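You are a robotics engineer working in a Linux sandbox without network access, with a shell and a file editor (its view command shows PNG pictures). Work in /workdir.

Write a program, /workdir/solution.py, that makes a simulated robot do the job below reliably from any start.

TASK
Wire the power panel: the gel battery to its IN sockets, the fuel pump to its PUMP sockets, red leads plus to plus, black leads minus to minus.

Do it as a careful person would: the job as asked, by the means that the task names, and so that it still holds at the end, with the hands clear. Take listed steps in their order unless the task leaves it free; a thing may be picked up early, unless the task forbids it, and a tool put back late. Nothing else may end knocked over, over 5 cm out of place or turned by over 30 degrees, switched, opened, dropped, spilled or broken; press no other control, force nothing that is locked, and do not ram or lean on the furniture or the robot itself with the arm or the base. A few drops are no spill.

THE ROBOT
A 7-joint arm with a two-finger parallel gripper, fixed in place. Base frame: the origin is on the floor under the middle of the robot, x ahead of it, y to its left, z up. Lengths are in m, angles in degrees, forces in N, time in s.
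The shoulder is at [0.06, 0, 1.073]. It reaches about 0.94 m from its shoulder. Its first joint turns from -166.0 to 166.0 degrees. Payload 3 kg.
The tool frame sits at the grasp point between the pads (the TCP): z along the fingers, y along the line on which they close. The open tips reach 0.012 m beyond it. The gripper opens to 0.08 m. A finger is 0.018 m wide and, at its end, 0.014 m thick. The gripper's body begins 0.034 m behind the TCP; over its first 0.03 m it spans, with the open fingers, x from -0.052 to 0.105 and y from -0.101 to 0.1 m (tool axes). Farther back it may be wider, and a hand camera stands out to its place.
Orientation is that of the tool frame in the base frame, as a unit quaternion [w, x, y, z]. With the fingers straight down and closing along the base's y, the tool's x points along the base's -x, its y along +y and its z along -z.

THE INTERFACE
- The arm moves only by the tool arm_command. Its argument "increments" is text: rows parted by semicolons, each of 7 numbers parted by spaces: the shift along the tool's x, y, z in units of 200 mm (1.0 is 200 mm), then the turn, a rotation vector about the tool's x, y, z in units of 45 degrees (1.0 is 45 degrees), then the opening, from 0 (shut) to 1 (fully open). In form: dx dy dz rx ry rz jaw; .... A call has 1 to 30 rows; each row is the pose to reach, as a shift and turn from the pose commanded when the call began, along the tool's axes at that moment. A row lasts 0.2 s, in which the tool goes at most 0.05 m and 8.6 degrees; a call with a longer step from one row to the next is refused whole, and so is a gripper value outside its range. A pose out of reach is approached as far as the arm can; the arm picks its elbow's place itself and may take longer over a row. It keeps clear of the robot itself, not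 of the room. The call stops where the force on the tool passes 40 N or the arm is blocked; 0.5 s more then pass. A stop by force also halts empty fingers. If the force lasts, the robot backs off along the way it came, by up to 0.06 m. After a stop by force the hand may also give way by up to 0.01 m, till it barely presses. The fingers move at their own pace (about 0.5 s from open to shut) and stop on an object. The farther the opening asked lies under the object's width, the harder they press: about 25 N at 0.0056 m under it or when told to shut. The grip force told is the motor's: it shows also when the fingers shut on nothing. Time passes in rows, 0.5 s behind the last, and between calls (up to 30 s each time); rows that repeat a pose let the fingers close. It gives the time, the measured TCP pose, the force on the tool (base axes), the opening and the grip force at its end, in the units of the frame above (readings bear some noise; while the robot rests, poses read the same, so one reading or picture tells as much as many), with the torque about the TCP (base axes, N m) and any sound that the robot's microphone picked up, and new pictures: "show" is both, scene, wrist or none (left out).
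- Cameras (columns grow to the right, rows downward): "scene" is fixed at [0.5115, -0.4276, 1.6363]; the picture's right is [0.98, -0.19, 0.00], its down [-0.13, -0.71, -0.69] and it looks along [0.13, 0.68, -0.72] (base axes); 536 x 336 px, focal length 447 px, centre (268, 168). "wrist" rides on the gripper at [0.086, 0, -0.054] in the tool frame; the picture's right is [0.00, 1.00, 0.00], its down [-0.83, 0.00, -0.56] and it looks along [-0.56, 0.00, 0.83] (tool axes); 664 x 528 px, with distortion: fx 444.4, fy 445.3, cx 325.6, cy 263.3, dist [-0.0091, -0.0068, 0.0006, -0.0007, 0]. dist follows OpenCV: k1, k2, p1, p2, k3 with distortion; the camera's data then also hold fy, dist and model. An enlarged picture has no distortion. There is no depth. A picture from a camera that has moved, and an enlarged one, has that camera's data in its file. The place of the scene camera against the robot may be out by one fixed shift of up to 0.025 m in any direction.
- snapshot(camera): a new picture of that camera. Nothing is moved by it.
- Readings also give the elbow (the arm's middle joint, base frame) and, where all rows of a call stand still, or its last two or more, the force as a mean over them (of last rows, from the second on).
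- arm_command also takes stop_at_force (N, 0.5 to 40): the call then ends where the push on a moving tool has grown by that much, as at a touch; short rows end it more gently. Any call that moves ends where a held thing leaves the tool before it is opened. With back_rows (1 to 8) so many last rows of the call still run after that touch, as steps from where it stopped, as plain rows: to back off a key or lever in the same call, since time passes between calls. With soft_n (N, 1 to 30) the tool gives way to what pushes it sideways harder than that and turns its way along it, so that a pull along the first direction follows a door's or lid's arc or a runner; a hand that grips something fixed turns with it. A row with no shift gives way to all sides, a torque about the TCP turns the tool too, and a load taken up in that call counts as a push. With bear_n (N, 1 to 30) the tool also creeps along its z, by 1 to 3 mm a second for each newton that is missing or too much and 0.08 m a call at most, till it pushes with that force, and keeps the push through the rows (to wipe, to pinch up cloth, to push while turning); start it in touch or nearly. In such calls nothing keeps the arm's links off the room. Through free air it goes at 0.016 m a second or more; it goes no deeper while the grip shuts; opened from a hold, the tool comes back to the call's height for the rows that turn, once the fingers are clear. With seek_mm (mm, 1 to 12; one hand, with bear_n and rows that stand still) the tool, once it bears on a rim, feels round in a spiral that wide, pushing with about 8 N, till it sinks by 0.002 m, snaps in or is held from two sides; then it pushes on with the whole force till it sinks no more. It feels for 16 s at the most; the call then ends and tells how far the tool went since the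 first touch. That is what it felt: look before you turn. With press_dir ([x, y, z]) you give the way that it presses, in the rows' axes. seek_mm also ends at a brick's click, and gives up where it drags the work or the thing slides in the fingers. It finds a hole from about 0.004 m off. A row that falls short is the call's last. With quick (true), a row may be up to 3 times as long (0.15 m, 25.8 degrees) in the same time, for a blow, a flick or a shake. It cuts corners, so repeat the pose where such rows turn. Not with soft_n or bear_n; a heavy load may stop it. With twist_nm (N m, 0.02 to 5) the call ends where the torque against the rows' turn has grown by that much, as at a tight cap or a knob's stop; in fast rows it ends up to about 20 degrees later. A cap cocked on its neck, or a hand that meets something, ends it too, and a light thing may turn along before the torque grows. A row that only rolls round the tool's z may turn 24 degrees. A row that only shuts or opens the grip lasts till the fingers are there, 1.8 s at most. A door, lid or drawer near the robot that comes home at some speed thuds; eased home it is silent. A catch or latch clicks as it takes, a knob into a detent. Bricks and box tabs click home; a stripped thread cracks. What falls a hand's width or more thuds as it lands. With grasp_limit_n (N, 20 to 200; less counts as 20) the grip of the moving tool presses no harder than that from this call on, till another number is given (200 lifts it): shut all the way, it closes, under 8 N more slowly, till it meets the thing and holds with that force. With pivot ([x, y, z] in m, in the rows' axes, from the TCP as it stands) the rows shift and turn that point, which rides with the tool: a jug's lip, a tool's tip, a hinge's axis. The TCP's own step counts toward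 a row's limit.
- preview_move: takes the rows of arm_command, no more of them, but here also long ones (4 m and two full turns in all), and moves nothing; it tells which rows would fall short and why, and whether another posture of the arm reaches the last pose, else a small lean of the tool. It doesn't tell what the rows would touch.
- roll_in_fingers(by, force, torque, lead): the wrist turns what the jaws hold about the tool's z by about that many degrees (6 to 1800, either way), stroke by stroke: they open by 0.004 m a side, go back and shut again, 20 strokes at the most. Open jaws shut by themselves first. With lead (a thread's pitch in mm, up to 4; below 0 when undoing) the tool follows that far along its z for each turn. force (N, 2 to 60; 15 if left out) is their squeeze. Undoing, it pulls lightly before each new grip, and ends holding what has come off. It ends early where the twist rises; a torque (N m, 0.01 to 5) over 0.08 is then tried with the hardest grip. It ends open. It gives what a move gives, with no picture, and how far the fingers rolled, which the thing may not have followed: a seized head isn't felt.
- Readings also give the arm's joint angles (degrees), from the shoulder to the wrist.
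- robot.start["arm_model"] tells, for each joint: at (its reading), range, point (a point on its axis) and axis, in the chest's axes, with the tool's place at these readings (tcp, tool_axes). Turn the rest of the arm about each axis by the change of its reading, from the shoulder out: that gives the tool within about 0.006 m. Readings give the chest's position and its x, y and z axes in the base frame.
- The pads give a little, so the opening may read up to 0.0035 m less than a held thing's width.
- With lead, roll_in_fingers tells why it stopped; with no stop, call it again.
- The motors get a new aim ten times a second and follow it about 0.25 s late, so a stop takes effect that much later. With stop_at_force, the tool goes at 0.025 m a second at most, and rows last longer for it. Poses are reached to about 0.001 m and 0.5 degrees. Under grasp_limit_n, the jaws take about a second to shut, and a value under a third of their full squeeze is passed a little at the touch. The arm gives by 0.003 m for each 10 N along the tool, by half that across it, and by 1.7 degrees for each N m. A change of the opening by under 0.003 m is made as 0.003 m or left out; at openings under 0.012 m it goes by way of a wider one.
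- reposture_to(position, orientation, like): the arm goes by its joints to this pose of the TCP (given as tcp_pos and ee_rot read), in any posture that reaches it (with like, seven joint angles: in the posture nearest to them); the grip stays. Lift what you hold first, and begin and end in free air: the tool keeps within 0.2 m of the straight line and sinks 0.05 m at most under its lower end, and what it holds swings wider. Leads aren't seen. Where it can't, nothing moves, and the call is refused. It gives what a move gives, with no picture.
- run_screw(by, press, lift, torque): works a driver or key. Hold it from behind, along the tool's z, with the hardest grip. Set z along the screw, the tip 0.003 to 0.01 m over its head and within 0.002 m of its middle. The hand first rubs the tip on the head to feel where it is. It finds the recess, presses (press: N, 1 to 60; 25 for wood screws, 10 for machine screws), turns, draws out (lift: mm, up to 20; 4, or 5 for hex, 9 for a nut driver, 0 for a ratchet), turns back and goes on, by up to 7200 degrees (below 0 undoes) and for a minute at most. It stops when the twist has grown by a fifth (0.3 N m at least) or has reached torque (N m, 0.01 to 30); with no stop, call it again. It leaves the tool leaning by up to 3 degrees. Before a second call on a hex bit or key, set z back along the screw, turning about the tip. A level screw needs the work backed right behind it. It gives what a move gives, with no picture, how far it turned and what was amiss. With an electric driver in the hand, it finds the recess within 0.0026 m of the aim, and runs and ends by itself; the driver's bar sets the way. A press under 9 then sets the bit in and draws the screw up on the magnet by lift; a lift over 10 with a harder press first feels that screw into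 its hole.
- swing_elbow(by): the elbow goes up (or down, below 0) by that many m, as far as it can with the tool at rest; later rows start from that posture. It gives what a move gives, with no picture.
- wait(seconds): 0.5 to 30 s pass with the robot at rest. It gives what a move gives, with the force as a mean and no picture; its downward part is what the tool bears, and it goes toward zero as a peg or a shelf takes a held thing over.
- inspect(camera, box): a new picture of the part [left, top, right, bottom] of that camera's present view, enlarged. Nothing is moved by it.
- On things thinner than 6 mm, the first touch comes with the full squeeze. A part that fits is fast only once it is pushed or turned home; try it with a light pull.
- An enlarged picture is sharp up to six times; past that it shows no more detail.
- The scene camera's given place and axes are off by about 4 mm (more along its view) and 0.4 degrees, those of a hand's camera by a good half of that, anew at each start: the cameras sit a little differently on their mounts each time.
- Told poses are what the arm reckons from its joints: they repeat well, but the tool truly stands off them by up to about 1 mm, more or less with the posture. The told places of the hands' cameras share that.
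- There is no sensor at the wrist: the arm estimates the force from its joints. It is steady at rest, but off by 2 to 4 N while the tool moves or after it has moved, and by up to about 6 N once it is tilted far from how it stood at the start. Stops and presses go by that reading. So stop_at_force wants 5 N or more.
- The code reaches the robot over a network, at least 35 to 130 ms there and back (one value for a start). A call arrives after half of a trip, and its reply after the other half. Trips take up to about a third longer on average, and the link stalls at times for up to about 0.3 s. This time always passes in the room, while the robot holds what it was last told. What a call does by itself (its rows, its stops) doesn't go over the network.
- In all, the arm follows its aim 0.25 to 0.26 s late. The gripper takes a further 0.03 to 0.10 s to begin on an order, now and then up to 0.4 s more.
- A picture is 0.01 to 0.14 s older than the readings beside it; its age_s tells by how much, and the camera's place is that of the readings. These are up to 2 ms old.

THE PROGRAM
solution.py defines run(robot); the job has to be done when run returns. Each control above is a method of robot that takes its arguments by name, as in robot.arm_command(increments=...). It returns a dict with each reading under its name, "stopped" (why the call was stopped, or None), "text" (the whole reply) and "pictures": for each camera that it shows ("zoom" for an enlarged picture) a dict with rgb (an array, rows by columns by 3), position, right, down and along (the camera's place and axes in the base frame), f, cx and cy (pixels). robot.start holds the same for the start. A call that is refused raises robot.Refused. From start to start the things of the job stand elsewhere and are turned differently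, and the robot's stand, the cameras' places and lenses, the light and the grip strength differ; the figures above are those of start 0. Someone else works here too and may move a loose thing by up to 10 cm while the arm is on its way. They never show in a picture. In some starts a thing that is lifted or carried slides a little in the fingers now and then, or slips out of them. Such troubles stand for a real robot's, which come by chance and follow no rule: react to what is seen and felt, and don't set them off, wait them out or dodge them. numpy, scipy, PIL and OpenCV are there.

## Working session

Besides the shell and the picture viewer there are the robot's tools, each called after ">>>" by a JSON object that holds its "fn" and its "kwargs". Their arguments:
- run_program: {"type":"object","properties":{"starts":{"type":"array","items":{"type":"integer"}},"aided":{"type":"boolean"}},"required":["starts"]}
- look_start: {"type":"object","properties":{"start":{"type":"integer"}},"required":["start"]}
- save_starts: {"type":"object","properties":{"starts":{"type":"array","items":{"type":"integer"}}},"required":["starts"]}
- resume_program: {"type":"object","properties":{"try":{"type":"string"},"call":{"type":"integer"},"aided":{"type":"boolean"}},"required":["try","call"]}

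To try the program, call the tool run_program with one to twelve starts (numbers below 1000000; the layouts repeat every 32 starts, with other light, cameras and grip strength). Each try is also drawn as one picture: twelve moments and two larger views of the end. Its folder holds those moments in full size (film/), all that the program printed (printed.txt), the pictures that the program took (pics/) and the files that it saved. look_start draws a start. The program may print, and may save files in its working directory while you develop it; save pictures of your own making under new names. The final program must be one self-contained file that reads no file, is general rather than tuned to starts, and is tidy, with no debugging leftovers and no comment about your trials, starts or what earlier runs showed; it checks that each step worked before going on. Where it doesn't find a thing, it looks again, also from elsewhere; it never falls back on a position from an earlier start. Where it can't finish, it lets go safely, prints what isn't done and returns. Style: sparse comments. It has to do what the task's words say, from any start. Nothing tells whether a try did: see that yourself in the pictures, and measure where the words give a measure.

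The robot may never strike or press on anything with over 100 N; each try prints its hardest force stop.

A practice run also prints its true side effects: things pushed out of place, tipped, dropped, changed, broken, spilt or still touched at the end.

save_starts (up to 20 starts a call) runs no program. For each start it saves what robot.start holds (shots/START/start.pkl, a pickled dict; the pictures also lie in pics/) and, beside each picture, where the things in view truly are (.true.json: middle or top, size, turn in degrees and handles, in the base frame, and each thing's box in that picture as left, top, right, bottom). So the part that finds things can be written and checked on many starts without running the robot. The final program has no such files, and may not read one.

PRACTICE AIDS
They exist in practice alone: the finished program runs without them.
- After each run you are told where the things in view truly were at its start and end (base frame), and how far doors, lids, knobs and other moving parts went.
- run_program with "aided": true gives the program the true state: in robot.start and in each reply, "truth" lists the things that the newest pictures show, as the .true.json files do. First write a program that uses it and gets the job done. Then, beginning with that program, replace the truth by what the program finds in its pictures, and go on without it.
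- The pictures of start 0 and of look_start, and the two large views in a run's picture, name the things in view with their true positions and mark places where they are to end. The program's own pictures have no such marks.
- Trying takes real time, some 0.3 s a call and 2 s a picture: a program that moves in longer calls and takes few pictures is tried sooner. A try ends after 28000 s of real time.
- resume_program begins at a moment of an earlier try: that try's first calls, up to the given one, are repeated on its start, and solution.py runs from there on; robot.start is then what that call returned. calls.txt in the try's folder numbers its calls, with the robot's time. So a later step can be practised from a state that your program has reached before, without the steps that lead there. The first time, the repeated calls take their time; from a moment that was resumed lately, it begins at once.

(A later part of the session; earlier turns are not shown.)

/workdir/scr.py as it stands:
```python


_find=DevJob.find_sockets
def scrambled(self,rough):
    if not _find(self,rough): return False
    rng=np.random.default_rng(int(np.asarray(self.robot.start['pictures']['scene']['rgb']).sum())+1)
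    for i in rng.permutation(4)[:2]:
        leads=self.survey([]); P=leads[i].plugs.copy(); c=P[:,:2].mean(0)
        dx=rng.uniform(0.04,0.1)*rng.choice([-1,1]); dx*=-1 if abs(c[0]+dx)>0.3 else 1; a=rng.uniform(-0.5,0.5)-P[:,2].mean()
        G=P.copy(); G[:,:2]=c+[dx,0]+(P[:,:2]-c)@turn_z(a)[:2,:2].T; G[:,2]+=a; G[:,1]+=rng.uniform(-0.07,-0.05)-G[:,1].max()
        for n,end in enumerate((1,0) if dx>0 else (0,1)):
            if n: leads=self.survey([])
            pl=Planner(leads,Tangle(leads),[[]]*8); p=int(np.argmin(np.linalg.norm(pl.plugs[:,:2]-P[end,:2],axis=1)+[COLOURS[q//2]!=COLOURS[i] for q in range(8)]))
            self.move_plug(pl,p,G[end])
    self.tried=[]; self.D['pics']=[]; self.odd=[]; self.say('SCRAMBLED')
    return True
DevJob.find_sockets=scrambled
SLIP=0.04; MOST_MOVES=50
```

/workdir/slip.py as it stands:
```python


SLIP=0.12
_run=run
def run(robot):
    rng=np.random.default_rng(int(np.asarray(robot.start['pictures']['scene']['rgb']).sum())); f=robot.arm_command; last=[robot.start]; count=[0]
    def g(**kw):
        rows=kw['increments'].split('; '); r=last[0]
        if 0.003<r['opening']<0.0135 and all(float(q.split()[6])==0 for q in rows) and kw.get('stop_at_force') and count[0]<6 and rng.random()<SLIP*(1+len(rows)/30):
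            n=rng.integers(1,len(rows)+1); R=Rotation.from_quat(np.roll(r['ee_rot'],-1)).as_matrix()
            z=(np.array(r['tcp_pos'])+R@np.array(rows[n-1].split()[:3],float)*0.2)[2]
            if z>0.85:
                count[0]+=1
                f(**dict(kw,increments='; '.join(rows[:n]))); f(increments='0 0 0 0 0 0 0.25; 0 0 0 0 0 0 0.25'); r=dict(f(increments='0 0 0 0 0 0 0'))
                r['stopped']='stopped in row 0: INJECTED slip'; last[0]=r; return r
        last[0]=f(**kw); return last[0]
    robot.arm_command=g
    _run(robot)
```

>>> {"fn": "run_program", "kwargs": {"starts": [6145,6148,6151,6154,6157,6160,6163,6166,6169,6172]}}

```text
start 6145: the program crashed; ended at 13 s after 12 calls; force stops 0; side effects: none; picture: runs/031_start6145/film.png
truly, at the start (base frame, m): red lead middle [0.252, 0.368, 0.822]; red plug middle [0.299, 0.455, 0.826], turned -67.0 degrees; red plug middle [0.347, 0.34, 0.826], turned -67.0 degrees; black lead middle [0.518, 0.148, 0.822]; black plug middle [0.526, 0.246, 0.826], turned -43.0 degrees; black plug middle [0.616, 0.161, 0.826], turned -43.0 degrees; red lead middle [0.534, 0.078, 0.822]; red plug middle [0.536, 0.177, 0.826], turned -40.0 degrees; red plug middle [0.631, 0.097, 0.826], turned -40.0 degrees; black lead middle [0.79, -0.041, 0.822]; black plug middle [0.758, 0.052, 0.826], turned -20.0 degrees; black plug middle [0.874, 0.01, 0.826], turned -20.0 degrees
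truly, at the end (base frame, m): red lead middle [0.252, 0.368, 0.822]; red plug middle [0.299, 0.455, 0.826], turned -67.0 degrees; red plug middle [0.347, 0.34, 0.826], turned -67.0 degrees; black lead middle [0.518, 0.148, 0.822]; black plug middle [0.526, 0.246, 0.826], turned -43.0 degrees; black plug middle [0.616, 0.161, 0.826], turned -43.0 degrees; red lead middle [0.534, 0.078, 0.822]; red plug middle [0.536, 0.177, 0.826], turned -40.0 degrees; red plug middle [0.631, 0.097, 0.826], turned -40.0 degrees; black lead middle [0.79, -0.041, 0.822]; black plug middle [0.758, 0.052, 0.826], turned -20.0 degrees; black plug middle [0.874, 0.01, 0.826], turned -20.0 degrees; nitro engine middle [0.593, 0.612, 0.865], turned -65.0 degrees; clutch shoe middle [0.421, 0.737, 0.822], turned -9.0 degrees; rear foam wheel middle [0.533, 0.752, 0.85], turned -12.0 degrees; clutch bell middle [0.469, 0.764, 0.833], turned -45.0 degrees
truly, parts that move: bench scale tare button slides from 0 (shut) to 2 (open) mm: -0 at the start, -0 to -0 on the way, -0 at the end
crash [0 0 0 0 0 0 0 0] moves -1 j3 17
Traceback (most recent call last):
  File "solution.py", line 1482, in run
    _run(robot)
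    ~~~~^^^^^^^
  File "solution.py", line 1463, in run
    try: why=job.wire_up()
             ~~~~~~~~~~~^^
  File "solution.py", line 1380, in wire_up
    if not any(self.find_sockets(frame) for frame in self.rough_frames() if frame):
           ~~~^^^^^^^^^^^^^^^^^^^^^^^^^^^^^^^^^^^^^^^^^^^^^^^^^^^^^^^^^^^^^^^^^^^^
  File "solution.py", line 1380, in <genexpr>
    if not any(self.find_sockets(frame) for frame in self.rough_frames() if frame):
               ~~~~~~~~~~~~~~~~~^^^^^^^
  File "solution.py", line 1490, in scrambled
    leads=self.survey([]); P=leads[i].plugs.copy(); c=P[:,:2].mean(0)
TypeError: Job.survey() takes 1 positional argument but 2 were given

start 6148: the program crashed; ended at 11 s after 12 calls; force stops 0; side effects: none; picture: runs/031_start6148/film.png
truly, at the start (base frame, m): red lead middle [0.351, 0.32, 0.821]; red plug middle [0.331, 0.417, 0.826], turned -27.0 degrees; red plug middle [0.441, 0.361, 0.826], turned -27.0 degrees; black lead middle [0.491, 0.251, 0.822]; black plug middle [0.498, 0.349, 0.826], turned -43.0 degrees; black plug middle [0.589, 0.265, 0.826], turned -43.0 degrees; red lead middle [0.607, 0.101, 0.822]; red plug middle [0.644, 0.192, 0.826], turned -61.0 degrees; red plug middle [0.705, 0.084, 0.826], turned -61.0 degrees; black lead middle [0.76, -0.038, 0.822]; black plug middle [0.8, 0.052, 0.826], turned -63.0 degrees; black plug middle [0.857, -0.058, 0.826], turned -63.0 degrees
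truly, at the end (base frame, m): red lead middle [0.351, 0.32, 0.821]; red plug middle [0.441, 0.361, 0.826], turned -27.0 degrees; black lead middle [0.491, 0.251, 0.822]; black plug middle [0.498, 0.349, 0.826], turned -43.0 degrees; black plug middle [0.589, 0.265, 0.826], turned -43.0 degrees; red lead middle [0.607, 0.101, 0.822]; red plug middle [0.644, 0.192, 0.826], turned -61.0 degrees; red plug middle [0.705, 0.084, 0.826], turned -61.0 degrees; black lead middle [0.76, -0.038, 0.822]; black plug middle [0.8, 0.052, 0.826], turned -63.0 degrees; black plug middle [0.857, -0.058, 0.826], turned -63.0 degrees; nitro engine middle [0.664, 0.612, 0.865], turned -65.0 degrees; clutch shoe middle [0.492, 0.737, 0.822], turned -9.0 degrees; steel parts dish middle [0.813, 0.587, 0.832], turned -45.0 degrees; flywheel middle [0.494, 0.772, 0.826], turned -9.0 degrees; bench scale tare button middle [0.894, 0.371, 0.839], slid to -0.0 (shut 0.0, open 0.002)
truly, parts that move: bench scale tare button slides from 0 (shut) to 2 (open) mm: -0 at the start, -0 to -0 on the way, -0 at the end
crash [0 0 0 0 0 0 0 0] moves -1 j3 24
Traceback (most recent call last):
  File "solution.py", line 1482, in run
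    _run(robot)
    ~~~~^^^^^^^
  File "solution.py", line 1463, in run
    try: why=job.wire_up()
             ~~~~~~~~~~~^^
  File "solution.py", line 1380, in wire_up
    if not any(self.find_sockets(frame) for frame in self.rough_frames() if frame):
           ~~~^^^^^^^^^^^^^^^^^^^^^^^^^^^^^^^^^^^^^^^^^^^^^^^^^^^^^^^^^^^^^^^^^^^^
  File "solution.py", line 1380, in <genexpr>
    if not any(self.find_sockets(frame) for frame in self.rough_frames() if frame):
               ~~~~~~~~~~~~~~~~~^^^^^^^
  File "solution.py", line 1490, in scrambled
    leads=self.survey([]); P=leads[i].plugs.copy(); c=P[:,:2].mean(0)
TypeError: Job.survey() takes 1 positional argument but 2 were given

start 6151: the program crashed; ended at 13 s after 12 calls; force stops 0; side effects: none; picture: runs/031_start6151/film.png
truly, at the start (base frame, m): red lead middle [0.398, 0.402, 0.823]; red plug middle [0.424, 0.499, 0.826], turned -51.0 degrees; red plug middle [0.493, 0.402, 0.826], turned -50.0 degrees; black lead middle [0.474, 0.352, 0.822]; black plug middle [0.461, 0.452, 0.826], turned -30.0 degrees; black plug middle [0.562, 0.385, 0.826], turned -27.0 degrees; red lead middle [0.608, 0.219, 0.822]; red plug middle [0.601, 0.318, 0.826], turned -35.0 degrees; red plug middle [0.703, 0.248, 0.826], turned -35.0 degrees; black lead middle [0.654, 0.087, 0.821]; black plug middle [0.694, 0.177, 0.826], turned -63.0 degrees; black plug middle [0.75, 0.066, 0.826], turned -63.0 degrees
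truly, at the end (base frame, m): red lead middle [0.398, 0.402, 0.823]; red plug middle [0.424, 0.499, 0.826], turned -51.0 degrees; red plug middle [0.493, 0.402, 0.826], turned -50.0 degrees; black lead middle [0.474, 0.352, 0.822]; black plug middle [0.461, 0.452, 0.826], turned -30.0 degrees; black plug middle [0.562, 0.385, 0.826], turned -27.0 degrees; red lead middle [0.608, 0.219, 0.822]; red plug middle [0.601, 0.318, 0.826], turned -35.0 degrees; red plug middle [0.703, 0.248, 0.826], turned -35.0 degrees; black lead middle [0.654, 0.087, 0.821]; black plug middle [0.694, 0.177, 0.826], turned -63.0 degrees; black plug middle [0.75, 0.066, 0.826], turned -63.0 degrees; nitro engine middle [0.628, 0.718, 0.865], turned -65.0 degrees; clutch shoe middle [0.475, 0.823, 0.822], turned -6.0 degrees; clutch shoe middle [0.457, 0.843, 0.822], turned -9.0 degrees; rear foam wheel middle [0.569, 0.858, 0.85], turned -12.0 degrees
truly, parts that move: bench scale tare button slides from 0 (shut) to 2 (open) mm: -0 at the start, -0 to -0 on the way, -0 at the end
crash [0 0 0 0 0 0 0 0] moves -1 j3 24
Traceback (most recent call last):
  File "solution.py", line 1482, in run
    _run(robot)
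    ~~~~^^^^^^^
  File "solution.py", line 1463, in run
    try: why=job.wire_up()
             ~~~~~~~~~~~^^
  File "solution.py", line 1380, in wire_up
    if not any(self.find_sockets(frame) for frame in self.rough_frames() if frame):
           ~~~^^^^^^^^^^^^^^^^^^^^^^^^^^^^^^^^^^^^^^^^^^^^^^^^^^^^^^^^^^^^^^^^^^^^
  File "solution.py", line 1380, in <genexpr>
    if not any(self.find_sockets(frame) for frame in self.rough_frames() if frame):
               ~~~~~~~~~~~~~~~~~^^^^^^^
  File "solution.py", line 1490, in scrambled
    leads=self.survey([]); P=leads[i].plugs.copy(); c=P[:,:2].mean(0)
TypeError: Job.survey() takes 1 positional argument but 2 were given

start 6154: the program crashed; ended at 13 s after 12 calls; force stops 0; side effects: none; picture: runs/031_start6154/film.png
truly, at the start (base frame, m): red lead middle [0.303, 0.302, 0.821]; red plug middle [0.292, 0.399, 0.826], turned -31.0 degrees; red plug middle [0.398, 0.335, 0.826], turned -35.0 degrees; black lead middle [0.421, 0.233, 0.822]; black plug middle [0.454, 0.326, 0.826], turned -58.0 degrees; black plug middle [0.519, 0.22, 0.826], turned -58.0 degrees; red lead middle [0.567, 0.099, 0.822]; red plug middle [0.617, 0.185, 0.826], turned -69.0 degrees; red plug middle [0.661, 0.069, 0.826], turned -69.0 degrees; black lead middle [0.686, -0.05, 0.822]; black plug middle [0.741, 0.033, 0.826], turned -72.0 degrees; black plug middle [0.778, -0.085, 0.826], turned -72.0 degrees
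truly, at the end (base frame, m): red lead middle [0.303, 0.302, 0.821]; red plug middle [0.292, 0.399, 0.826], turned -31.0 degrees; red plug middle [0.398, 0.335, 0.826], turned -35.0 degrees; black lead middle [0.421, 0.233, 0.822]; black plug middle [0.454, 0.326, 0.826], turned -58.0 degrees; black plug middle [0.519, 0.22, 0.826], turned -58.0 degrees; red lead middle [0.567, 0.099, 0.822]; red plug middle [0.617, 0.185, 0.826], turned -69.0 degrees; red plug middle [0.661, 0.069, 0.826], turned -69.0 degrees; black lead middle [0.686, -0.05, 0.822]; black plug middle [0.741, 0.033, 0.826], turned -72.0 degrees; black plug middle [0.778, -0.085, 0.826], turned -72.0 degrees; nitro engine middle [0.628, 0.577, 0.865], turned -65.0 degrees; clutch shoe middle [0.457, 0.701, 0.822], turned -9.0 degrees; rear foam wheel middle [0.569, 0.717, 0.85], turned -12.0 degrees; steel parts dish middle [0.778, 0.552, 0.832], turned -45.0 degrees
truly, parts that move: bench scale tare button slides from 0 (shut) to 2 (open) mm: -0 at the start, -0 to -0 on the way, -0 at the end
crash [0 0 0 0 0 0 0 0] moves -1 j3 31
Traceback (most recent call last):
  File "solution.py", line 1482, in run
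    _run(robot)
    ~~~~^^^^^^^
  File "solution.py", line 1463, in run
    try: why=job.wire_up()
             ~~~~~~~~~~~^^
  File "solution.py", line 1380, in wire_up
    if not any(self.find_sockets(frame) for frame in self.rough_frames() if frame):
           ~~~^^^^^^^^^^^^^^^^^^^^^^^^^^^^^^^^^^^^^^^^^^^^^^^^^^^^^^^^^^^^^^^^^^^^
  File "solution.py", line 1380, in <genexpr>
    if not any(self.find_sockets(frame) for frame in self.rough_frames() if frame):
               ~~~~~~~~~~~~~~~~~^^^^^^^
  File "solution.py", line 1490, in scrambled
    leads=self.survey([]); P=leads[i].plugs.copy(); c=P[:,:2].mean(0)
TypeError: Job.survey() takes 1 positional argument but 2 were given

start 6157: the program crashed; ended at 13 s after 12 calls; force stops 0; side effects: none; picture: runs/031_start6157/film.png
truly, at the start (base frame, m): red lead middle [0.261, 0.324, 0.82]; red plug middle [0.27, 0.423, 0.826], turned -44.0 degrees; red plug middle [0.359, 0.336, 0.826], turned -44.0 degrees; black lead middle [0.411, 0.235, 0.822]; black plug middle [0.474, 0.311, 0.826], turned -79.0 degrees; black plug middle [0.499, 0.189, 0.826], turned -79.0 degrees; red lead middle [0.553, 0.1, 0.822]; red plug middle [0.571, 0.197, 0.826], turned -50.0 degrees; red plug middle [0.652, 0.103, 0.826], turned -50.0 degrees; black lead middle [0.628, -0.028, 0.82]; black plug middle [0.665, 0.063, 0.826], turned -61.0 degrees; black plug middle [0.726, -0.045, 0.826], turned -61.0 degrees
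truly, at the end (base frame, m): red lead middle [0.261, 0.324, 0.82]; red plug middle [0.27, 0.423, 0.826], turned -44.0 degrees; red plug middle [0.359, 0.336, 0.826], turned -44.0 degrees; black lead middle [0.411, 0.235, 0.822]; black plug middle [0.474, 0.311, 0.826], turned -79.0 degrees; black plug middle [0.499, 0.189, 0.826], turned -79.0 degrees; red lead middle [0.553, 0.1, 0.822]; red plug middle [0.571, 0.197, 0.826], turned -50.0 degrees; red plug middle [0.652, 0.103, 0.826], turned -50.0 degrees; black lead middle [0.628, -0.028, 0.82]; black plug middle [0.665, 0.063, 0.826], turned -61.0 degrees; black plug middle [0.726, -0.045, 0.826], turned -61.0 degrees; nitro engine middle [0.593, 0.612, 0.865], turned -65.0 degrees; clutch shoe middle [0.422, 0.737, 0.822], turned -9.0 degrees; rear foam wheel middle [0.534, 0.752, 0.85], turned -12.0 degrees; steel parts dish middle [0.742, 0.587, 0.832], turned -45.0 degrees
truly, parts that move: bench scale tare button slides from 0 (shut) to 2 (open) mm: -0 at the start, -0 to -0 on the way, -0 at the end
crash [0 0 0 0 0 0 0 0] moves -1 j3 11
Traceback (most recent call last):
  File "solution.py", line 1482, in run
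    _run(robot)
    ~~~~^^^^^^^
  File "solution.py", line 1463, in run
    try: why=job.wire_up()
             ~~~~~~~~~~~^^
  File "solution.py", line 1380, in wire_up
    if not any(self.find_sockets(frame) for frame in self.rough_frames() if frame):
           ~~~^^^^^^^^^^^^^^^^^^^^^^^^^^^^^^^^^^^^^^^^^^^^^^^^^^^^^^^^^^^^^^^^^^^^
  File "solution.py", line 1380, in <genexpr>
    if not any(self.find_sockets(frame) for frame in self.rough_frames() if frame):
               ~~~~~~~~~~~~~~~~~^^^^^^^
  File "solution.py", line 1490, in scrambled
    leads=self.survey([]); P=leads[i].plugs.copy(); c=P[:,:2].mean(0)
TypeError: Job.survey() takes 1 positional argument but 2 were given

start 6160: the program crashed; ended at 12 s after 12 calls; force stops 0; side effects: none; picture: runs/031_start6160/film.png
truly, at the start (base frame, m): red lead middle [0.317, 0.437, 0.822]; red plug middle [0.359, 0.526, 0.826], turned -64.0 degrees; red plug middle [0.414, 0.415, 0.826], turned -64.0 degrees; black lead middle [0.451, 0.221, 0.823]; black plug middle [0.463, 0.319, 0.826], turned -46.0 degrees; black plug middle [0.55, 0.23, 0.826], turned -46.0 degrees; red lead middle [0.5, 0.204, 0.822]; red plug middle [0.541, 0.294, 0.826], turned -63.0 degrees; red plug middle [0.597, 0.183, 0.826], turned -63.0 degrees; black lead middle [0.662, 0.046, 0.822]; black plug middle [0.654, 0.145, 0.826], turned -34.0 degrees; black plug middle [0.757, 0.076, 0.826], turned -34.0 degrees
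truly, at the end (base frame, m): red lead middle [0.317, 0.437, 0.822]; red plug middle [0.414, 0.415, 0.826], turned -64.0 degrees; black lead middle [0.451, 0.221, 0.823]; black plug middle [0.463, 0.319, 0.826], turned -46.0 degrees; black plug middle [0.55, 0.23, 0.826], turned -46.0 degrees; red lead middle [0.5, 0.204, 0.822]; red plug middle [0.541, 0.294, 0.826], turned -63.0 degrees; red plug middle [0.597, 0.183, 0.826], turned -63.0 degrees; black lead middle [0.662, 0.046, 0.822]; black plug middle [0.654, 0.145, 0.826], turned -34.0 degrees; black plug middle [0.757, 0.076, 0.826], turned -34.0 degrees; nitro engine middle [0.628, 0.647, 0.865], turned -65.0 degrees; clutch shoe middle [0.475, 0.752, 0.822], turned -6.0 degrees; clutch shoe middle [0.457, 0.772, 0.822], turned -9.0 degrees; rear foam wheel middle [0.569, 0.787, 0.85], turned -12.0 degrees; clutch bell middle [0.505, 0.8, 0.833], turned -45.0 degrees
truly, parts that move: bench scale tare button slides from 0 (shut) to 2 (open) mm: -0 at the start, -0 to -0 on the way, -0 at the end
crash [0 0 0 0 0 0 0 0] moves -1 j3 21
Traceback (most recent call last):
  File "solution.py", line 1482, in run
    _run(robot)
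    ~~~~^^^^^^^
  File "solution.py", line 1463, in run
    try: why=job.wire_up()
             ~~~~~~~~~~~^^
  File "solution.py", line 1380, in wire_up
    if not any(self.find_sockets(frame) for frame in self.rough_frames() if frame):
           ~~~^^^^^^^^^^^^^^^^^^^^^^^^^^^^^^^^^^^^^^^^^^^^^^^^^^^^^^^^^^^^^^^^^^^^
  File "solution.py", line 1380, in <genexpr>
    if not any(self.find_sockets(frame) for frame in self.rough_frames() if frame):
               ~~~~~~~~~~~~~~~~~^^^^^^^
  File "solution.py", line 1490, in scrambled
    leads=self.survey([]); P=leads[i].plugs.copy(); c=P[:,:2].mean(0)
TypeError: Job.survey() takes 1 positional argument but 2 were given

start 6163: the program crashed; ended at 13 s after 12 calls; force stops 0; side effects: none; picture: runs/031_start6163/film.png
truly, at the start (base frame, m): red lead middle [0.22, 0.431, 0.822]; red plug middle [0.192, 0.525, 0.826], turned -22.0 degrees; red plug middle [0.307, 0.479, 0.826], turned -22.0 degrees; black lead middle [0.428, 0.234, 0.822]; black plug middle [0.437, 0.332, 0.826], turned -44.0 degrees; black plug middle [0.526, 0.246, 0.826], turned -44.0 degrees; red lead middle [0.457, 0.141, 0.82]; red plug middle [0.446, 0.239, 0.826], turned -33.0 degrees; red plug middle [0.551, 0.172, 0.826], turned -32.0 degrees; black lead middle [0.68, 0.021, 0.822]; black plug middle [0.642, 0.113, 0.826], turned -16.0 degrees; black plug middle [0.761, 0.078, 0.826], turned -16.0 degrees
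truly, at the end (base frame, m): red lead middle [0.22, 0.431, 0.822]; red plug middle [0.192, 0.525, 0.826], turned -22.0 degrees; red plug middle [0.307, 0.479, 0.826], turned -22.0 degrees; black lead middle [0.428, 0.234, 0.822]; black plug middle [0.437, 0.332, 0.826], turned -44.0 degrees; black plug middle [0.526, 0.246, 0.826], turned -44.0 degrees; red lead middle [0.457, 0.141, 0.82]; red plug middle [0.446, 0.239, 0.826], turned -33.0 degrees; red plug middle [0.551, 0.172, 0.826], turned -32.0 degrees; black lead middle [0.68, 0.021, 0.822]; black plug middle [0.642, 0.113, 0.826], turned -16.0 degrees; black plug middle [0.761, 0.078, 0.826], turned -16.0 degrees; nitro engine middle [0.522, 0.683, 0.865], turned -65.0 degrees; clutch shoe middle [0.351, 0.807, 0.822], turned -9.0 degrees; rear foam wheel middle [0.463, 0.823, 0.85], turned -12.0 degrees; steel parts dish middle [0.672, 0.658, 0.832], turned -45.0 degrees
truly, parts that move: bench scale tare button slides from 0 (shut) to 2 (open) mm: -0 at the start, -0 to -0 on the way, -0 at the end
crash [0 0 0 0 0 0 0 0] moves -1 j3 19
Traceback (most recent call last):
  File "solution.py", line 1482, in run
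    _run(robot)
    ~~~~^^^^^^^
  File "solution.py", line 1463, in run
    try: why=job.wire_up()
             ~~~~~~~~~~~^^
  File "solution.py", line 1380, in wire_up
    if not any(self.find_sockets(frame) for frame in self.rough_frames() if frame):
           ~~~^^^^^^^^^^^^^^^^^^^^^^^^^^^^^^^^^^^^^^^^^^^^^^^^^^^^^^^^^^^^^^^^^^^^
  File "solution.py", line 1380, in <genexpr>
    if not any(self.find_sockets(frame) for frame in self.rough_frames() if frame):
               ~~~~~~~~~~~~~~~~~^^^^^^^
  File "solution.py", line 1490, in scrambled
    leads=self.survey([]); P=leads[i].plugs.copy(); c=P[:,:2].mean(0)
TypeError: Job.survey() takes 1 positional argument but 2 were given

start 6166: the program crashed; ended at 14 s after 12 calls; force stops 0; side effects: none; picture: runs/031_start6166/film.png
truly, at the start (base frame, m): red lead middle [0.328, 0.389, 0.822]; red plug middle [0.343, 0.486, 0.826], turned -48.0 degrees; red plug middle [0.427, 0.395, 0.826], turned -48.0 degrees; black lead middle [0.484, 0.232, 0.822]; black plug middle [0.476, 0.33, 0.826], turned -34.0 degrees; black plug middle [0.578, 0.261, 0.826], turned -34.0 degrees; red lead middle [0.607, 0.119, 0.822]; red plug middle [0.616, 0.217, 0.826], turned -44.0 degrees; red plug middle [0.705, 0.131, 0.826], turned -44.0 degrees; black lead middle [0.745, -0.017, 0.822]; black plug middle [0.751, 0.081, 0.826], turned -42.0 degrees; black plug middle [0.843, -0.002, 0.826], turned -42.0 degrees
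truly, at the end (base frame, m): red lead middle [0.328, 0.389, 0.822]; red plug middle [0.427, 0.395, 0.826], turned -48.0 degrees; black lead middle [0.484, 0.232, 0.822]; black plug middle [0.476, 0.33, 0.826], turned -34.0 degrees; black plug middle [0.578, 0.261, 0.826], turned -34.0 degrees; red lead middle [0.607, 0.119, 0.822]; red plug middle [0.616, 0.217, 0.826], turned -44.0 degrees; red plug middle [0.705, 0.131, 0.826], turned -44.0 degrees; black lead middle [0.745, -0.017, 0.822]; black plug middle [0.751, 0.081, 0.826], turned -42.0 degrees; black plug middle [0.843, -0.002, 0.826], turned -42.0 degrees; nitro engine middle [0.628, 0.648, 0.865], turned -65.0 degrees; clutch shoe middle [0.474, 0.752, 0.822], turned -6.0 degrees; clutch shoe middle [0.457, 0.772, 0.822], turned -9.0 degrees; rear foam wheel middle [0.569, 0.788, 0.85], turned -12.0 degrees; clutch bell middle [0.505, 0.8, 0.833], turned -45.0 degrees
truly, parts that move: bench scale tare button slides from 0 (shut) to 2 (open) mm: -0 at the start, -0 to -0 on the way, -0 at the end
crash [0 0 0 0 0 0 0 0] moves -1 j3 29
Traceback (most recent call last):
  File "solution.py", line 1482, in run
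    _run(robot)
    ~~~~^^^^^^^
  File "solution.py", line 1463, in run
    try: why=job.wire_up()
             ~~~~~~~~~~~^^
  File "solution.py", line 1380, in wire_up
    if not any(self.find_sockets(frame) for frame in self.rough_frames() if frame):
           ~~~^^^^^^^^^^^^^^^^^^^^^^^^^^^^^^^^^^^^^^^^^^^^^^^^^^^^^^^^^^^^^^^^^^^^
  File "solution.py", line 1380, in <genexpr>
    if not any(self.find_sockets(frame) for frame in self.rough_frames() if frame):
               ~~~~~~~~~~~~~~~~~^^^^^^^
  File "solution.py", line 1490, in scrambled
    leads=self.survey([]); P=leads[i].plugs.copy(); c=P[:,:2].mean(0)
TypeError: Job.survey() takes 1 positional argument but 2 were given

start 6169: the program crashed; ended at 13 s after 12 calls; force stops 0; side effects: none; picture: runs/031_start6169/film.png
truly, at the start (base frame, m): red lead middle [0.369, 0.379, 0.821]; red plug middle [0.414, 0.467, 0.826], turned -66.0 degrees; red plug middle [0.465, 0.354, 0.826], turned -66.0 degrees; black lead middle [0.547, 0.273, 0.822]; black plug middle [0.563, 0.371, 0.826], turned -48.0 degrees; black plug middle [0.645, 0.278, 0.826], turned -48.0 degrees; red lead middle [0.67, 0.105, 0.824]; red plug middle [0.667, 0.202, 0.826], turned -35.0 degrees; red plug middle [0.768, 0.131, 0.826], turned -39.0 degrees; black lead middle [0.746, 0.002, 0.822]; black plug middle [0.789, 0.087, 0.826], turned -69.0 degrees; black plug middle [0.848, -0.033, 0.826], turned -75.0 degrees
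truly, at the end (base frame, m): red lead middle [0.369, 0.379, 0.821]; red plug middle [0.414, 0.467, 0.826], turned -66.0 degrees; red plug middle [0.465, 0.354, 0.826], turned -66.0 degrees; black lead middle [0.547, 0.273, 0.822]; black plug middle [0.563, 0.371, 0.826], turned -48.0 degrees; black plug middle [0.645, 0.278, 0.826], turned -48.0 degrees; red lead middle [0.67, 0.105, 0.824]; red plug middle [0.667, 0.202, 0.826], turned -35.0 degrees; red plug middle [0.768, 0.131, 0.826], turned -39.0 degrees; black lead middle [0.746, 0.002, 0.822]; black plug middle [0.789, 0.087, 0.826], turned -69.0 degrees; black plug middle [0.848, -0.033, 0.826], turned -75.0 degrees; nitro engine middle [0.699, 0.647, 0.865], turned -65.0 degrees; clutch shoe middle [0.528, 0.772, 0.822], turned -9.0 degrees; steel parts dish middle [0.849, 0.622, 0.832], turned -45.0 degrees; flywheel middle [0.53, 0.807, 0.826], turned -9.0 degrees
truly, parts that move: bench scale tare button slides from 0 (shut) to 2 (open) mm: -0 at the start, -0 to -0 on the way, -0 at the end
crash [0 0 0 0 0 0 0 0] moves -1 j3 11
Traceback (most recent call last):
  File "solution.py", line 1482, in run
    _run(robot)
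    ~~~~^^^^^^^
  File "solution.py", line 1463, in run
    try: why=job.wire_up()
             ~~~~~~~~~~~^^
  File "solution.py", line 1380, in wire_up
    if not any(self.find_sockets(frame) for frame in self.rough_frames() if frame):
           ~~~^^^^^^^^^^^^^^^^^^^^^^^^^^^^^^^^^^^^^^^^^^^^^^^^^^^^^^^^^^^^^^^^^^^^
  File "solution.py", line 1380, in <genexpr>
    if not any(self.find_sockets(frame) for frame in self.rough_frames() if frame):
               ~~~~~~~~~~~~~~~~~^^^^^^^
  File "solution.py", line 1490, in scrambled
    leads=self.survey([]); P=leads[i].plugs.copy(); c=P[:,:2].mean(0)
TypeError: Job.survey() takes 1 positional argument but 2 were given

start 6172: the program crashed; ended at 14 s after 12 calls; force stops 0; side effects: none; picture: runs/031_start6172/film.png
truly, at the start (base frame, m): red lead middle [0.295, 0.598, 0.822]; red plug middle [0.337, 0.687, 0.826], turned -64.0 degrees; red plug middle [0.391, 0.575, 0.826], turned -64.0 degrees; black lead middle [0.555, 0.324, 0.822]; black plug middle [0.568, 0.422, 0.826], turned -44.0 degrees; black plug middle [0.654, 0.333, 0.826], turned -47.0 degrees; red lead middle [0.54, 0.363, 0.824]; red plug middle [0.536, 0.461, 0.826], turned -36.0 degrees; red plug middle [0.636, 0.388, 0.826], turned -36.0 degrees; black lead middle [0.743, 0.145, 0.822]; black plug middle [0.749, 0.244, 0.826], turned -42.0 degrees; black plug middle [0.841, 0.161, 0.826], turned -42.0 degrees
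truly, at the end (base frame, m): red lead middle [0.295, 0.598, 0.822]; red plug middle [0.337, 0.687, 0.826], turned -64.0 degrees; red plug middle [0.391, 0.575, 0.826], turned -64.0 degrees; black lead middle [0.555, 0.324, 0.822]; black plug middle [0.568, 0.422, 0.826], turned -44.0 degrees; black plug middle [0.654, 0.333, 0.826], turned -47.0 degrees; red lead middle [0.54, 0.363, 0.824]; red plug middle [0.536, 0.461, 0.826], turned -36.0 degrees; red plug middle [0.636, 0.388, 0.826], turned -36.0 degrees; black lead middle [0.743, 0.145, 0.822]; black plug middle [0.749, 0.244, 0.826], turned -42.0 degrees; black plug middle [0.841, 0.161, 0.826], turned -42.0 degrees; nitro engine middle [0.628, 0.789, 0.865], turned -65.0 degrees; clutch shoe middle [0.474, 0.894, 0.822], turned -6.0 degrees; clutch shoe middle [0.457, 0.914, 0.822], turned -9.0 degrees; rear foam wheel middle [0.569, 0.929, 0.85], turned -12.0 degrees
truly, parts that move: bench scale tare button slides from 0 (shut) to 2 (open) mm: -0 at the start, -0 to -0 on the way, -0 at the end
crash [0 0 0 0 0 0 0 0] moves -1 j3 28
Traceback (most recent call last):
  File "solution.py", line 1482, in run
    _run(robot)
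    ~~~~^^^^^^^
  File "solution.py", line 1463, in run
    try: why=job.wire_up()
             ~~~~~~~~~~~^^
  File "solution.py", line 1380, in wire_up
    if not any(self.find_sockets(frame) for frame in self.rough_frames() if frame):
           ~~~^^^^^^^^^^^^^^^^^^^^^^^^^^^^^^^^^^^^^^^^^^^^^^^^^^^^^^^^^^^^^^^^^^^^
  File "solution.py", line 1380, in <genexpr>
    if not any(self.find_sockets(frame) for frame in self.rough_frames() if frame):
               ~~~~~~~~~~~~~~~~~^^^^^^^
  File "solution.py", line 1490, in scrambled
    leads=self.survey([]); P=leads[i].plugs.copy(); c=P[:,:2].mean(0)
TypeError: Job.survey() takes 1 positional argument but 2 were given
```

```bash
cd /workdir && sed -i 's/self.survey(\[\])/self.survey()/; s/            self.move_plug(pl,p,G\[end\])/            self.recalled=list(enumerate(pl.plugs)); self.move_plug(pl,p,G[end]); self.recalled=[]/' scr.py && cat lib.py devrun.py slip.py scr.py > solution.py && python3 -m pyflakes solution.py 2>/dev/null | head; grep -n "survey(" solution.py
```

```text
1185:    def survey(self):
1384:            leads = self.survey()
1490:        leads=self.survey(); P=leads[i].plugs.copy(); c=P[:,:2].mean(0)
1494:            if n: leads=self.survey()
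```

>>> {"fn": "run_program", "kwargs": {"starts": [6145,6148,6151,6154,6157,6160,6163,6166,6169,6172]}}

```text
start 6145: the program ran to its end; ended at 663 s after 381 calls; force stops 0; side effects: none; picture: runs/032_start6145/film.png
truly, at the start (base frame, m): red lead middle [0.252, 0.368, 0.822]; red plug middle [0.299, 0.455, 0.826], turned -67.0 degrees; red plug middle [0.347, 0.34, 0.826], turned -67.0 degrees; black lead middle [0.518, 0.148, 0.822]; black plug middle [0.526, 0.246, 0.826], turned -43.0 degrees; black plug middle [0.616, 0.161, 0.826], turned -43.0 degrees; red lead middle [0.534, 0.078, 0.822]; red plug middle [0.536, 0.177, 0.826], turned -40.0 degrees; red plug middle [0.631, 0.097, 0.826], turned -40.0 degrees; black lead middle [0.79, -0.041, 0.822]; black plug middle [0.758, 0.052, 0.826], turned -20.0 degrees; black plug middle [0.874, 0.01, 0.826], turned -20.0 degrees
truly, at the end (base frame, m): red lead middle [0.427, 0.335, 0.86]; red plug middle [0.437, 0.433, 0.868], turned -45.0 degrees; red plug middle [0.525, 0.345, 0.868], turned -45.0 degrees; black lead middle [0.452, 0.312, 0.853]; black plug middle [0.461, 0.409, 0.868], turned -45.0 degrees; black plug middle [0.549, 0.321, 0.868], turned -45.0 degrees; red lead middle [0.653, 0.11, 0.862]; red plug middle [0.66, 0.21, 0.868], turned -45.0 degrees; red plug middle [0.755, 0.115, 0.868], turned -45.0 degrees; black lead middle [0.678, 0.085, 0.859]; black plug middle [0.684, 0.186, 0.868], turned -45.0 degrees; black plug middle [0.779, 0.091, 0.868], turned -45.0 degrees
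truly, parts that move: bench scale tare button slides from 0 (shut) to 2 (open) mm: -0 at the start, -0 to -0 on the way, -0 at the end
None [1 1 1 1 1 1 1 1] moves 15 j3 138 plan14

start 6148: the program ran to its end; ended at 524 s after 331 calls; force stops 0; side effects: none; picture: runs/032_start6148/film.png
truly, at the start (base frame, m): red lead middle [0.351, 0.32, 0.821]; red plug middle [0.331, 0.417, 0.826], turned -27.0 degrees; red plug middle [0.441, 0.361, 0.826], turned -27.0 degrees; black lead middle [0.491, 0.251, 0.822]; black plug middle [0.498, 0.349, 0.826], turned -43.0 degrees; black plug middle [0.589, 0.265, 0.826], turned -43.0 degrees; red lead middle [0.607, 0.101, 0.822]; red plug middle [0.644, 0.192, 0.826], turned -61.0 degrees; red plug middle [0.705, 0.084, 0.826], turned -61.0 degrees; black lead middle [0.76, -0.038, 0.822]; black plug middle [0.8, 0.052, 0.826], turned -63.0 degrees; black plug middle [0.857, -0.058, 0.826], turned -63.0 degrees
truly, at the end (base frame, m): red lead middle [0.498, 0.334, 0.86]; red plug middle [0.508, 0.433, 0.868], turned -45.0 degrees; red plug middle [0.596, 0.344, 0.868], turned -45.0 degrees; black lead middle [0.523, 0.31, 0.857]; black plug middle [0.532, 0.409, 0.868], turned -45.0 degrees; black plug middle [0.62, 0.32, 0.868], turned -45.0 degrees; red lead middle [0.725, 0.109, 0.862]; red plug middle [0.73, 0.21, 0.868], turned -45.0 degrees; red plug middle [0.826, 0.114, 0.868], turned -45.0 degrees; black lead middle [0.749, 0.085, 0.86]; black plug middle [0.754, 0.186, 0.868], turned -45.0 degrees; black plug middle [0.85, 0.09, 0.868], turned -45.0 degrees
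truly, parts that move: bench scale tare button slides from 0 (shut) to 2 (open) mm: -0 at the start, -0 to -0 on the way, -0 at the end
None [1 1 1 1 1 1 1 1] moves 12 j3 43 plan11 3stop 8stop 10stop

start 6151: the program ran to its end; ended at 594 s after 350 calls; force stops 0; side effects: none; picture: runs/032_start6151/film.png
truly, at the start (base frame, m): red lead middle [0.398, 0.402, 0.823]; red plug middle [0.424, 0.499, 0.826], turned -51.0 degrees; red plug middle [0.493, 0.402, 0.826], turned -50.0 degrees; black lead middle [0.474, 0.352, 0.822]; black plug middle [0.461, 0.452, 0.826], turned -30.0 degrees; black plug middle [0.562, 0.385, 0.826], turned -27.0 degrees; red lead middle [0.608, 0.219, 0.822]; red plug middle [0.601, 0.318, 0.826], turned -35.0 degrees; red plug middle [0.703, 0.248, 0.826], turned -35.0 degrees; black lead middle [0.654, 0.087, 0.821]; black plug middle [0.694, 0.177, 0.826], turned -63.0 degrees; black plug middle [0.75, 0.066, 0.826], turned -63.0 degrees
truly, at the end (base frame, m): red lead middle [0.476, 0.433, 0.853]; red plug middle [0.472, 0.538, 0.868], turned -45.0 degrees; red plug middle [0.561, 0.45, 0.868], turned -45.0 degrees; black lead middle [0.478, 0.432, 0.857]; black plug middle [0.496, 0.515, 0.868], turned -45.0 degrees; black plug middle [0.585, 0.426, 0.868], turned -45.0 degrees; red lead middle [0.69, 0.215, 0.859]; red plug middle [0.695, 0.316, 0.868], turned -45.0 degrees; red plug middle [0.791, 0.22, 0.868], turned -45.0 degrees; black lead middle [0.715, 0.189, 0.861]; black plug middle [0.719, 0.292, 0.868], turned -45.0 degrees; black plug middle [0.815, 0.196, 0.868], turned -45.0 degrees
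truly, parts that move: bench scale tare button slides from 0 (shut) to 2 (open) mm: -0 at the start, -0 to -0 on the way, -0 at the end
None [1 1 1 1 1 1 1 1] moves 14 j3 43 plan8 4stop 7stop 9stop

start 6154: the program ran to its end; ended at 847 s after 504 calls; force stops 0; side effects: none; picture: runs/032_start6154/film.png
truly, at the start (base frame, m): red lead middle [0.303, 0.302, 0.821]; red plug middle [0.292, 0.399, 0.826], turned -31.0 degrees; red plug middle [0.398, 0.335, 0.826], turned -35.0 degrees; black lead middle [0.421, 0.233, 0.822]; black plug middle [0.454, 0.326, 0.826], turned -58.0 degrees; black plug middle [0.519, 0.22, 0.826], turned -58.0 degrees; red lead middle [0.567, 0.099, 0.822]; red plug middle [0.617, 0.185, 0.826], turned -69.0 degrees; red plug middle [0.661, 0.069, 0.826], turned -69.0 degrees; black lead middle [0.686, -0.05, 0.822]; black plug middle [0.741, 0.033, 0.826], turned -72.0 degrees; black plug middle [0.778, -0.085, 0.826], turned -72.0 degrees
truly, at the end (base frame, m): red lead middle [0.462, 0.299, 0.863]; red plug middle [0.472, 0.397, 0.868], turned -45.0 degrees; red plug middle [0.561, 0.309, 0.868], turned -45.0 degrees; black lead middle [0.485, 0.276, 0.86]; black plug middle [0.496, 0.373, 0.868], turned -45.0 degrees; black plug middle [0.585, 0.285, 0.868], turned -45.0 degrees; red lead middle [0.688, 0.075, 0.86]; red plug middle [0.695, 0.175, 0.868], turned -45.0 degrees; red plug middle [0.79, 0.079, 0.868], turned -45.0 degrees; black lead middle [0.716, 0.052, 0.852]; black plug middle [0.719, 0.151, 0.868], turned -45.0 degrees; black plug middle [0.815, 0.055, 0.868], turned -45.0 degrees
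truly, parts that move: bench scale tare button slides from 0 (shut) to 2 (open) mm: -0 at the start, -0 to -0 on the way, -0 at the end
None [1 1 1 1 1 1 1 1] moves 22 j3 118 plan13 3stop 18stop 19stop

start 6157: the program ran to its end; ended at 533 s after 315 calls; force stops 0; side effects: none; picture: runs/032_start6157/film.png
truly, at the start (base frame, m): red lead middle [0.261, 0.324, 0.82]; red plug middle [0.27, 0.423, 0.826], turned -44.0 degrees; red plug middle [0.359, 0.336, 0.826], turned -44.0 degrees; black lead middle [0.411, 0.235, 0.822]; black plug middle [0.474, 0.311, 0.826], turned -79.0 degrees; black plug middle [0.499, 0.189, 0.826], turned -79.0 degrees; red lead middle [0.553, 0.1, 0.822]; red plug middle [0.571, 0.197, 0.826], turned -50.0 degrees; red plug middle [0.652, 0.103, 0.826], turned -50.0 degrees; black lead middle [0.628, -0.028, 0.82]; black plug middle [0.665, 0.063, 0.826], turned -61.0 degrees; black plug middle [0.726, -0.045, 0.826], turned -61.0 degrees
truly, at the end (base frame, m): red lead middle [0.426, 0.332, 0.86]; red plug middle [0.437, 0.433, 0.868], turned -45.0 degrees; red plug middle [0.525, 0.344, 0.868], turned -45.0 degrees; black lead middle [0.451, 0.311, 0.859]; black plug middle [0.461, 0.409, 0.868], turned -45.0 degrees; black plug middle [0.549, 0.32, 0.868], turned -45.0 degrees; red lead middle [0.653, 0.113, 0.868]; red plug middle [0.66, 0.21, 0.868], turned -45.0 degrees; red plug middle [0.755, 0.115, 0.868], turned -45.0 degrees; black lead middle [0.678, 0.085, 0.86]; black plug middle [0.684, 0.186, 0.868], turned -45.0 degrees; black plug middle [0.779, 0.09, 0.868], turned -45.0 degrees
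truly, parts that move: bench scale tare button slides from 0 (shut) to 2 (open) mm: -0 at the start, -0 to -0 on the way, -0 at the end
None [1 1 1 1 1 1 1 1] moves 11 j3 164 plan10 4stop

start 6160: the program ran to its end; ended at 669 s after 416 calls; force stops 0; side effects: none; picture: runs/032_start6160/film.png
truly, at the start (base frame, m): red lead middle [0.317, 0.437, 0.822]; red plug middle [0.359, 0.526, 0.826], turned -64.0 degrees; red plug middle [0.414, 0.415, 0.826], turned -64.0 degrees; black lead middle [0.451, 0.221, 0.823]; black plug middle [0.463, 0.319, 0.826], turned -46.0 degrees; black plug middle [0.55, 0.23, 0.826], turned -46.0 degrees; red lead middle [0.5, 0.204, 0.822]; red plug middle [0.541, 0.294, 0.826], turned -63.0 degrees; red plug middle [0.597, 0.183, 0.826], turned -63.0 degrees; black lead middle [0.662, 0.046, 0.822]; black plug middle [0.654, 0.145, 0.826], turned -34.0 degrees; black plug middle [0.757, 0.076, 0.826], turned -34.0 degrees
truly, at the end (base frame, m): red lead middle [0.462, 0.373, 0.851]; red plug middle [0.472, 0.468, 0.868], turned -45.0 degrees; red plug middle [0.561, 0.38, 0.868], turned -45.0 degrees; black lead middle [0.487, 0.346, 0.86]; black plug middle [0.496, 0.444, 0.868], turned -45.0 degrees; black plug middle [0.585, 0.356, 0.868], turned -45.0 degrees; red lead middle [0.688, 0.146, 0.861]; red plug middle [0.695, 0.245, 0.868], turned -45.0 degrees; red plug middle [0.791, 0.15, 0.868], turned -45.0 degrees; black lead middle [0.713, 0.121, 0.859]; black plug middle [0.719, 0.221, 0.868], turned -45.0 degrees; black plug middle [0.815, 0.126, 0.868], turned -45.0 degrees
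truly, parts that move: bench scale tare button slides from 0 (shut) to 2 (open) mm: -0 at the start, -0 to -0 on the way, -0 at the end
None [1 1 1 1 1 1 1 1] moves 17 j3 41 plan12 1stop 5stop 7stop 15stop

start 6163: the program ran to its end; ended at 732 s after 435 calls; force stops 0; side effects: none; picture: runs/032_start6163/film.png
truly, at the start (base frame, m): red lead middle [0.22, 0.431, 0.822]; red plug middle [0.192, 0.525, 0.826], turned -22.0 degrees; red plug middle [0.307, 0.479, 0.826], turned -22.0 degrees; black lead middle [0.428, 0.234, 0.822]; black plug middle [0.437, 0.332, 0.826], turned -44.0 degrees; black plug middle [0.526, 0.246, 0.826], turned -44.0 degrees; red lead middle [0.457, 0.141, 0.82]; red plug middle [0.446, 0.239, 0.826], turned -33.0 degrees; red plug middle [0.551, 0.172, 0.826], turned -32.0 degrees; black lead middle [0.68, 0.021, 0.822]; black plug middle [0.642, 0.113, 0.826], turned -16.0 degrees; black plug middle [0.761, 0.078, 0.826], turned -16.0 degrees
truly, at the end (base frame, m): red lead middle [0.356, 0.405, 0.86]; red plug middle [0.366, 0.503, 0.868], turned -45.0 degrees; red plug middle [0.455, 0.415, 0.868], turned -45.0 degrees; black lead middle [0.384, 0.377, 0.854]; black plug middle [0.39, 0.479, 0.868], turned -45.0 degrees; black plug middle [0.479, 0.391, 0.868], turned -45.0 degrees; red lead middle [0.591, 0.182, 0.846]; red plug middle [0.589, 0.281, 0.868], turned -45.0 degrees; red plug middle [0.684, 0.185, 0.868], turned -45.0 degrees; black lead middle [0.61, 0.152, 0.862]; black plug middle [0.613, 0.257, 0.868], turned -45.0 degrees; black plug middle [0.708, 0.161, 0.868], turned -45.0 degrees
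truly, parts that move: bench scale tare button slides from 0 (shut) to 2 (open) mm: -0 at the start, -0 to -0 on the way, -0 at the end; degreaser spray trigger turns from 0 (shut) to 20 (open) degrees: -0 at the start, -0 to -0 on the way, -0 at the end; front belt pulley turns from 0 (shut) to 360 (open) degrees: 1.4 at the start, 1.4 to 1.4 on the way, 1.4 at the end
None [1 1 1 1 1 1 1 1] moves 17 j3 70 plan14 4stop 11stop 13r 13r 13r 13r 13r 13nosnap

start 6166: the program ran to its end; ended at 1483 s after 877 calls; force stops 7, the hardest at 60 N; side effects: none; picture: runs/032_start6166/film.png
truly, at the start (base frame, m): red lead middle [0.328, 0.389, 0.822]; red plug middle [0.343, 0.486, 0.826], turned -48.0 degrees; red plug middle [0.427, 0.395, 0.826], turned -48.0 degrees; black lead middle [0.484, 0.232, 0.822]; black plug middle [0.476, 0.33, 0.826], turned -34.0 degrees; black plug middle [0.578, 0.261, 0.826], turned -34.0 degrees; red lead middle [0.607, 0.119, 0.822]; red plug middle [0.616, 0.217, 0.826], turned -44.0 degrees; red plug middle [0.705, 0.131, 0.826], turned -44.0 degrees; black lead middle [0.745, -0.017, 0.822]; black plug middle [0.751, 0.081, 0.826], turned -42.0 degrees; black plug middle [0.843, -0.002, 0.826], turned -42.0 degrees
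truly, at the end (base frame, m): red lead middle [0.462, 0.37, 0.86]; red plug middle [0.472, 0.468, 0.868], turned -45.0 degrees; red plug middle [0.561, 0.38, 0.868], turned -45.0 degrees; black lead middle [0.503, 0.337, 0.854]; black plug middle [0.496, 0.444, 0.868], turned -45.0 degrees; black plug middle [0.585, 0.356, 0.868], turned -45.0 degrees; red lead middle [0.689, 0.169, 0.855]; red plug middle [0.695, 0.246, 0.868], turned -45.0 degrees; red plug middle [0.79, 0.15, 0.868], turned -45.0 degrees; black lead middle [0.624, 0.219, 0.874]; black plug middle [0.678, 0.249, 0.826], turned -106.0 degrees; black plug middle [0.719, 0.222, 0.868], turned -45.0 degrees
truly, parts that move: bench scale tare button slides from 0 (shut) to 2 (open) mm: -0 at the start, -0 to -0 on the way, -0 at the end
None [1 1 1 1 1 1 1 1] moves 30 j3 71 plan9 3k 3stop 4stop 5r 5r 5r 5r 5r 5nosnap 6r 6r 6r 7stop 8stop 10k 11k 12k 13k 15stop 16r 16r 16r 16r 16r 16nosnap 16stop 19stop 25stop 25stop 25stop 25stop 25stop 25stop 25stop

start 6169: the program ran to its end; ended at 584 s after 342 calls; force stops 0; side effects: none; picture: runs/032_start6169/film.png
truly, at the start (base frame, m): red lead middle [0.369, 0.379, 0.821]; red plug middle [0.414, 0.467, 0.826], turned -66.0 degrees; red plug middle [0.465, 0.354, 0.826], turned -66.0 degrees; black lead middle [0.547, 0.273, 0.822]; black plug middle [0.563, 0.371, 0.826], turned -48.0 degrees; black plug middle [0.645, 0.278, 0.826], turned -48.0 degrees; red lead middle [0.67, 0.105, 0.824]; red plug middle [0.667, 0.202, 0.826], turned -35.0 degrees; red plug middle [0.768, 0.131, 0.826], turned -39.0 degrees; black lead middle [0.746, 0.002, 0.822]; black plug middle [0.789, 0.087, 0.826], turned -69.0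 degrees; black plug middle [0.848, -0.033, 0.826], turned -75.0 degrees
truly, at the end (base frame, m): red lead middle [0.533, 0.37, 0.861]; red plug middle [0.543, 0.468, 0.868], turned -45.0 degrees; red plug middle [0.631, 0.38, 0.868], turned -45.0 degrees; black lead middle [0.557, 0.346, 0.859]; black plug middle [0.567, 0.444, 0.868], turned -45.0 degrees; black plug middle [0.655, 0.356, 0.868], turned -45.0 degrees; red lead middle [0.762, 0.141, 0.86]; red plug middle [0.766, 0.245, 0.868], turned -45.0 degrees; red plug middle [0.861, 0.15, 0.868], turned -45.0 degrees; black lead middle [0.786, 0.12, 0.856]; black plug middle [0.79, 0.221, 0.868], turned -45.0 degrees; black plug middle [0.885, 0.126, 0.868], turned -45.0 degrees
truly, parts that move: bench scale tare button slides from 0 (shut) to 2 (open) mm: -0 at the start, -0 to -0 on the way, -0 at the end
None [1 1 1 1 1 1 1 1] moves 13 j3 33 plan9 9stop 11stop

start 6172: the program ran to its end; ended at 717 s after 424 calls; force stops 0; side effects: none; picture: runs/032_start6172/film.png
truly, at the start (base frame, m): red lead middle [0.295, 0.598, 0.822]; red plug middle [0.337, 0.687, 0.826], turned -64.0 degrees; red plug middle [0.391, 0.575, 0.826], turned -64.0 degrees; black lead middle [0.555, 0.324, 0.822]; black plug middle [0.568, 0.422, 0.826], turned -44.0 degrees; black plug middle [0.654, 0.333, 0.826], turned -47.0 degrees; red lead middle [0.54, 0.363, 0.824]; red plug middle [0.536, 0.461, 0.826], turned -36.0 degrees; red plug middle [0.636, 0.388, 0.826], turned -36.0 degrees; black lead middle [0.743, 0.145, 0.822]; black plug middle [0.749, 0.244, 0.826], turned -42.0 degrees; black plug middle [0.841, 0.161, 0.826], turned -42.0 degrees
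truly, at the end (base frame, m): red lead middle [0.462, 0.512, 0.86]; red plug middle [0.472, 0.61, 0.868], turned -45.0 degrees; red plug middle [0.561, 0.521, 0.868], turned -45.0 degrees; black lead middle [0.511, 0.478, 0.856]; black plug middle [0.496, 0.585, 0.868], turned -45.0 degrees; black plug middle [0.585, 0.497, 0.868], turned -45.0 degrees; red lead middle [0.683, 0.293, 0.845]; red plug middle [0.695, 0.387, 0.868], turned -45.0 degrees; red plug middle [0.79, 0.292, 0.868], turned -45.0 degrees; black lead middle [0.713, 0.262, 0.861]; black plug middle [0.719, 0.363, 0.868], turned -45.0 degrees; black plug middle [0.814, 0.268, 0.868], turned -45.0 degrees
truly, parts that move: bench scale tare button slides from 0 (shut) to 2 (open) mm: -0 at the start, -0 to -0 on the way, -0 at the end
None [1 1 1 1 1 1 1 1] moves 16 j3 35 0k 1k 1stop 2k 2r 2r 2r 2r 2r 2nosnap 2stop 3k 4k 5k
```

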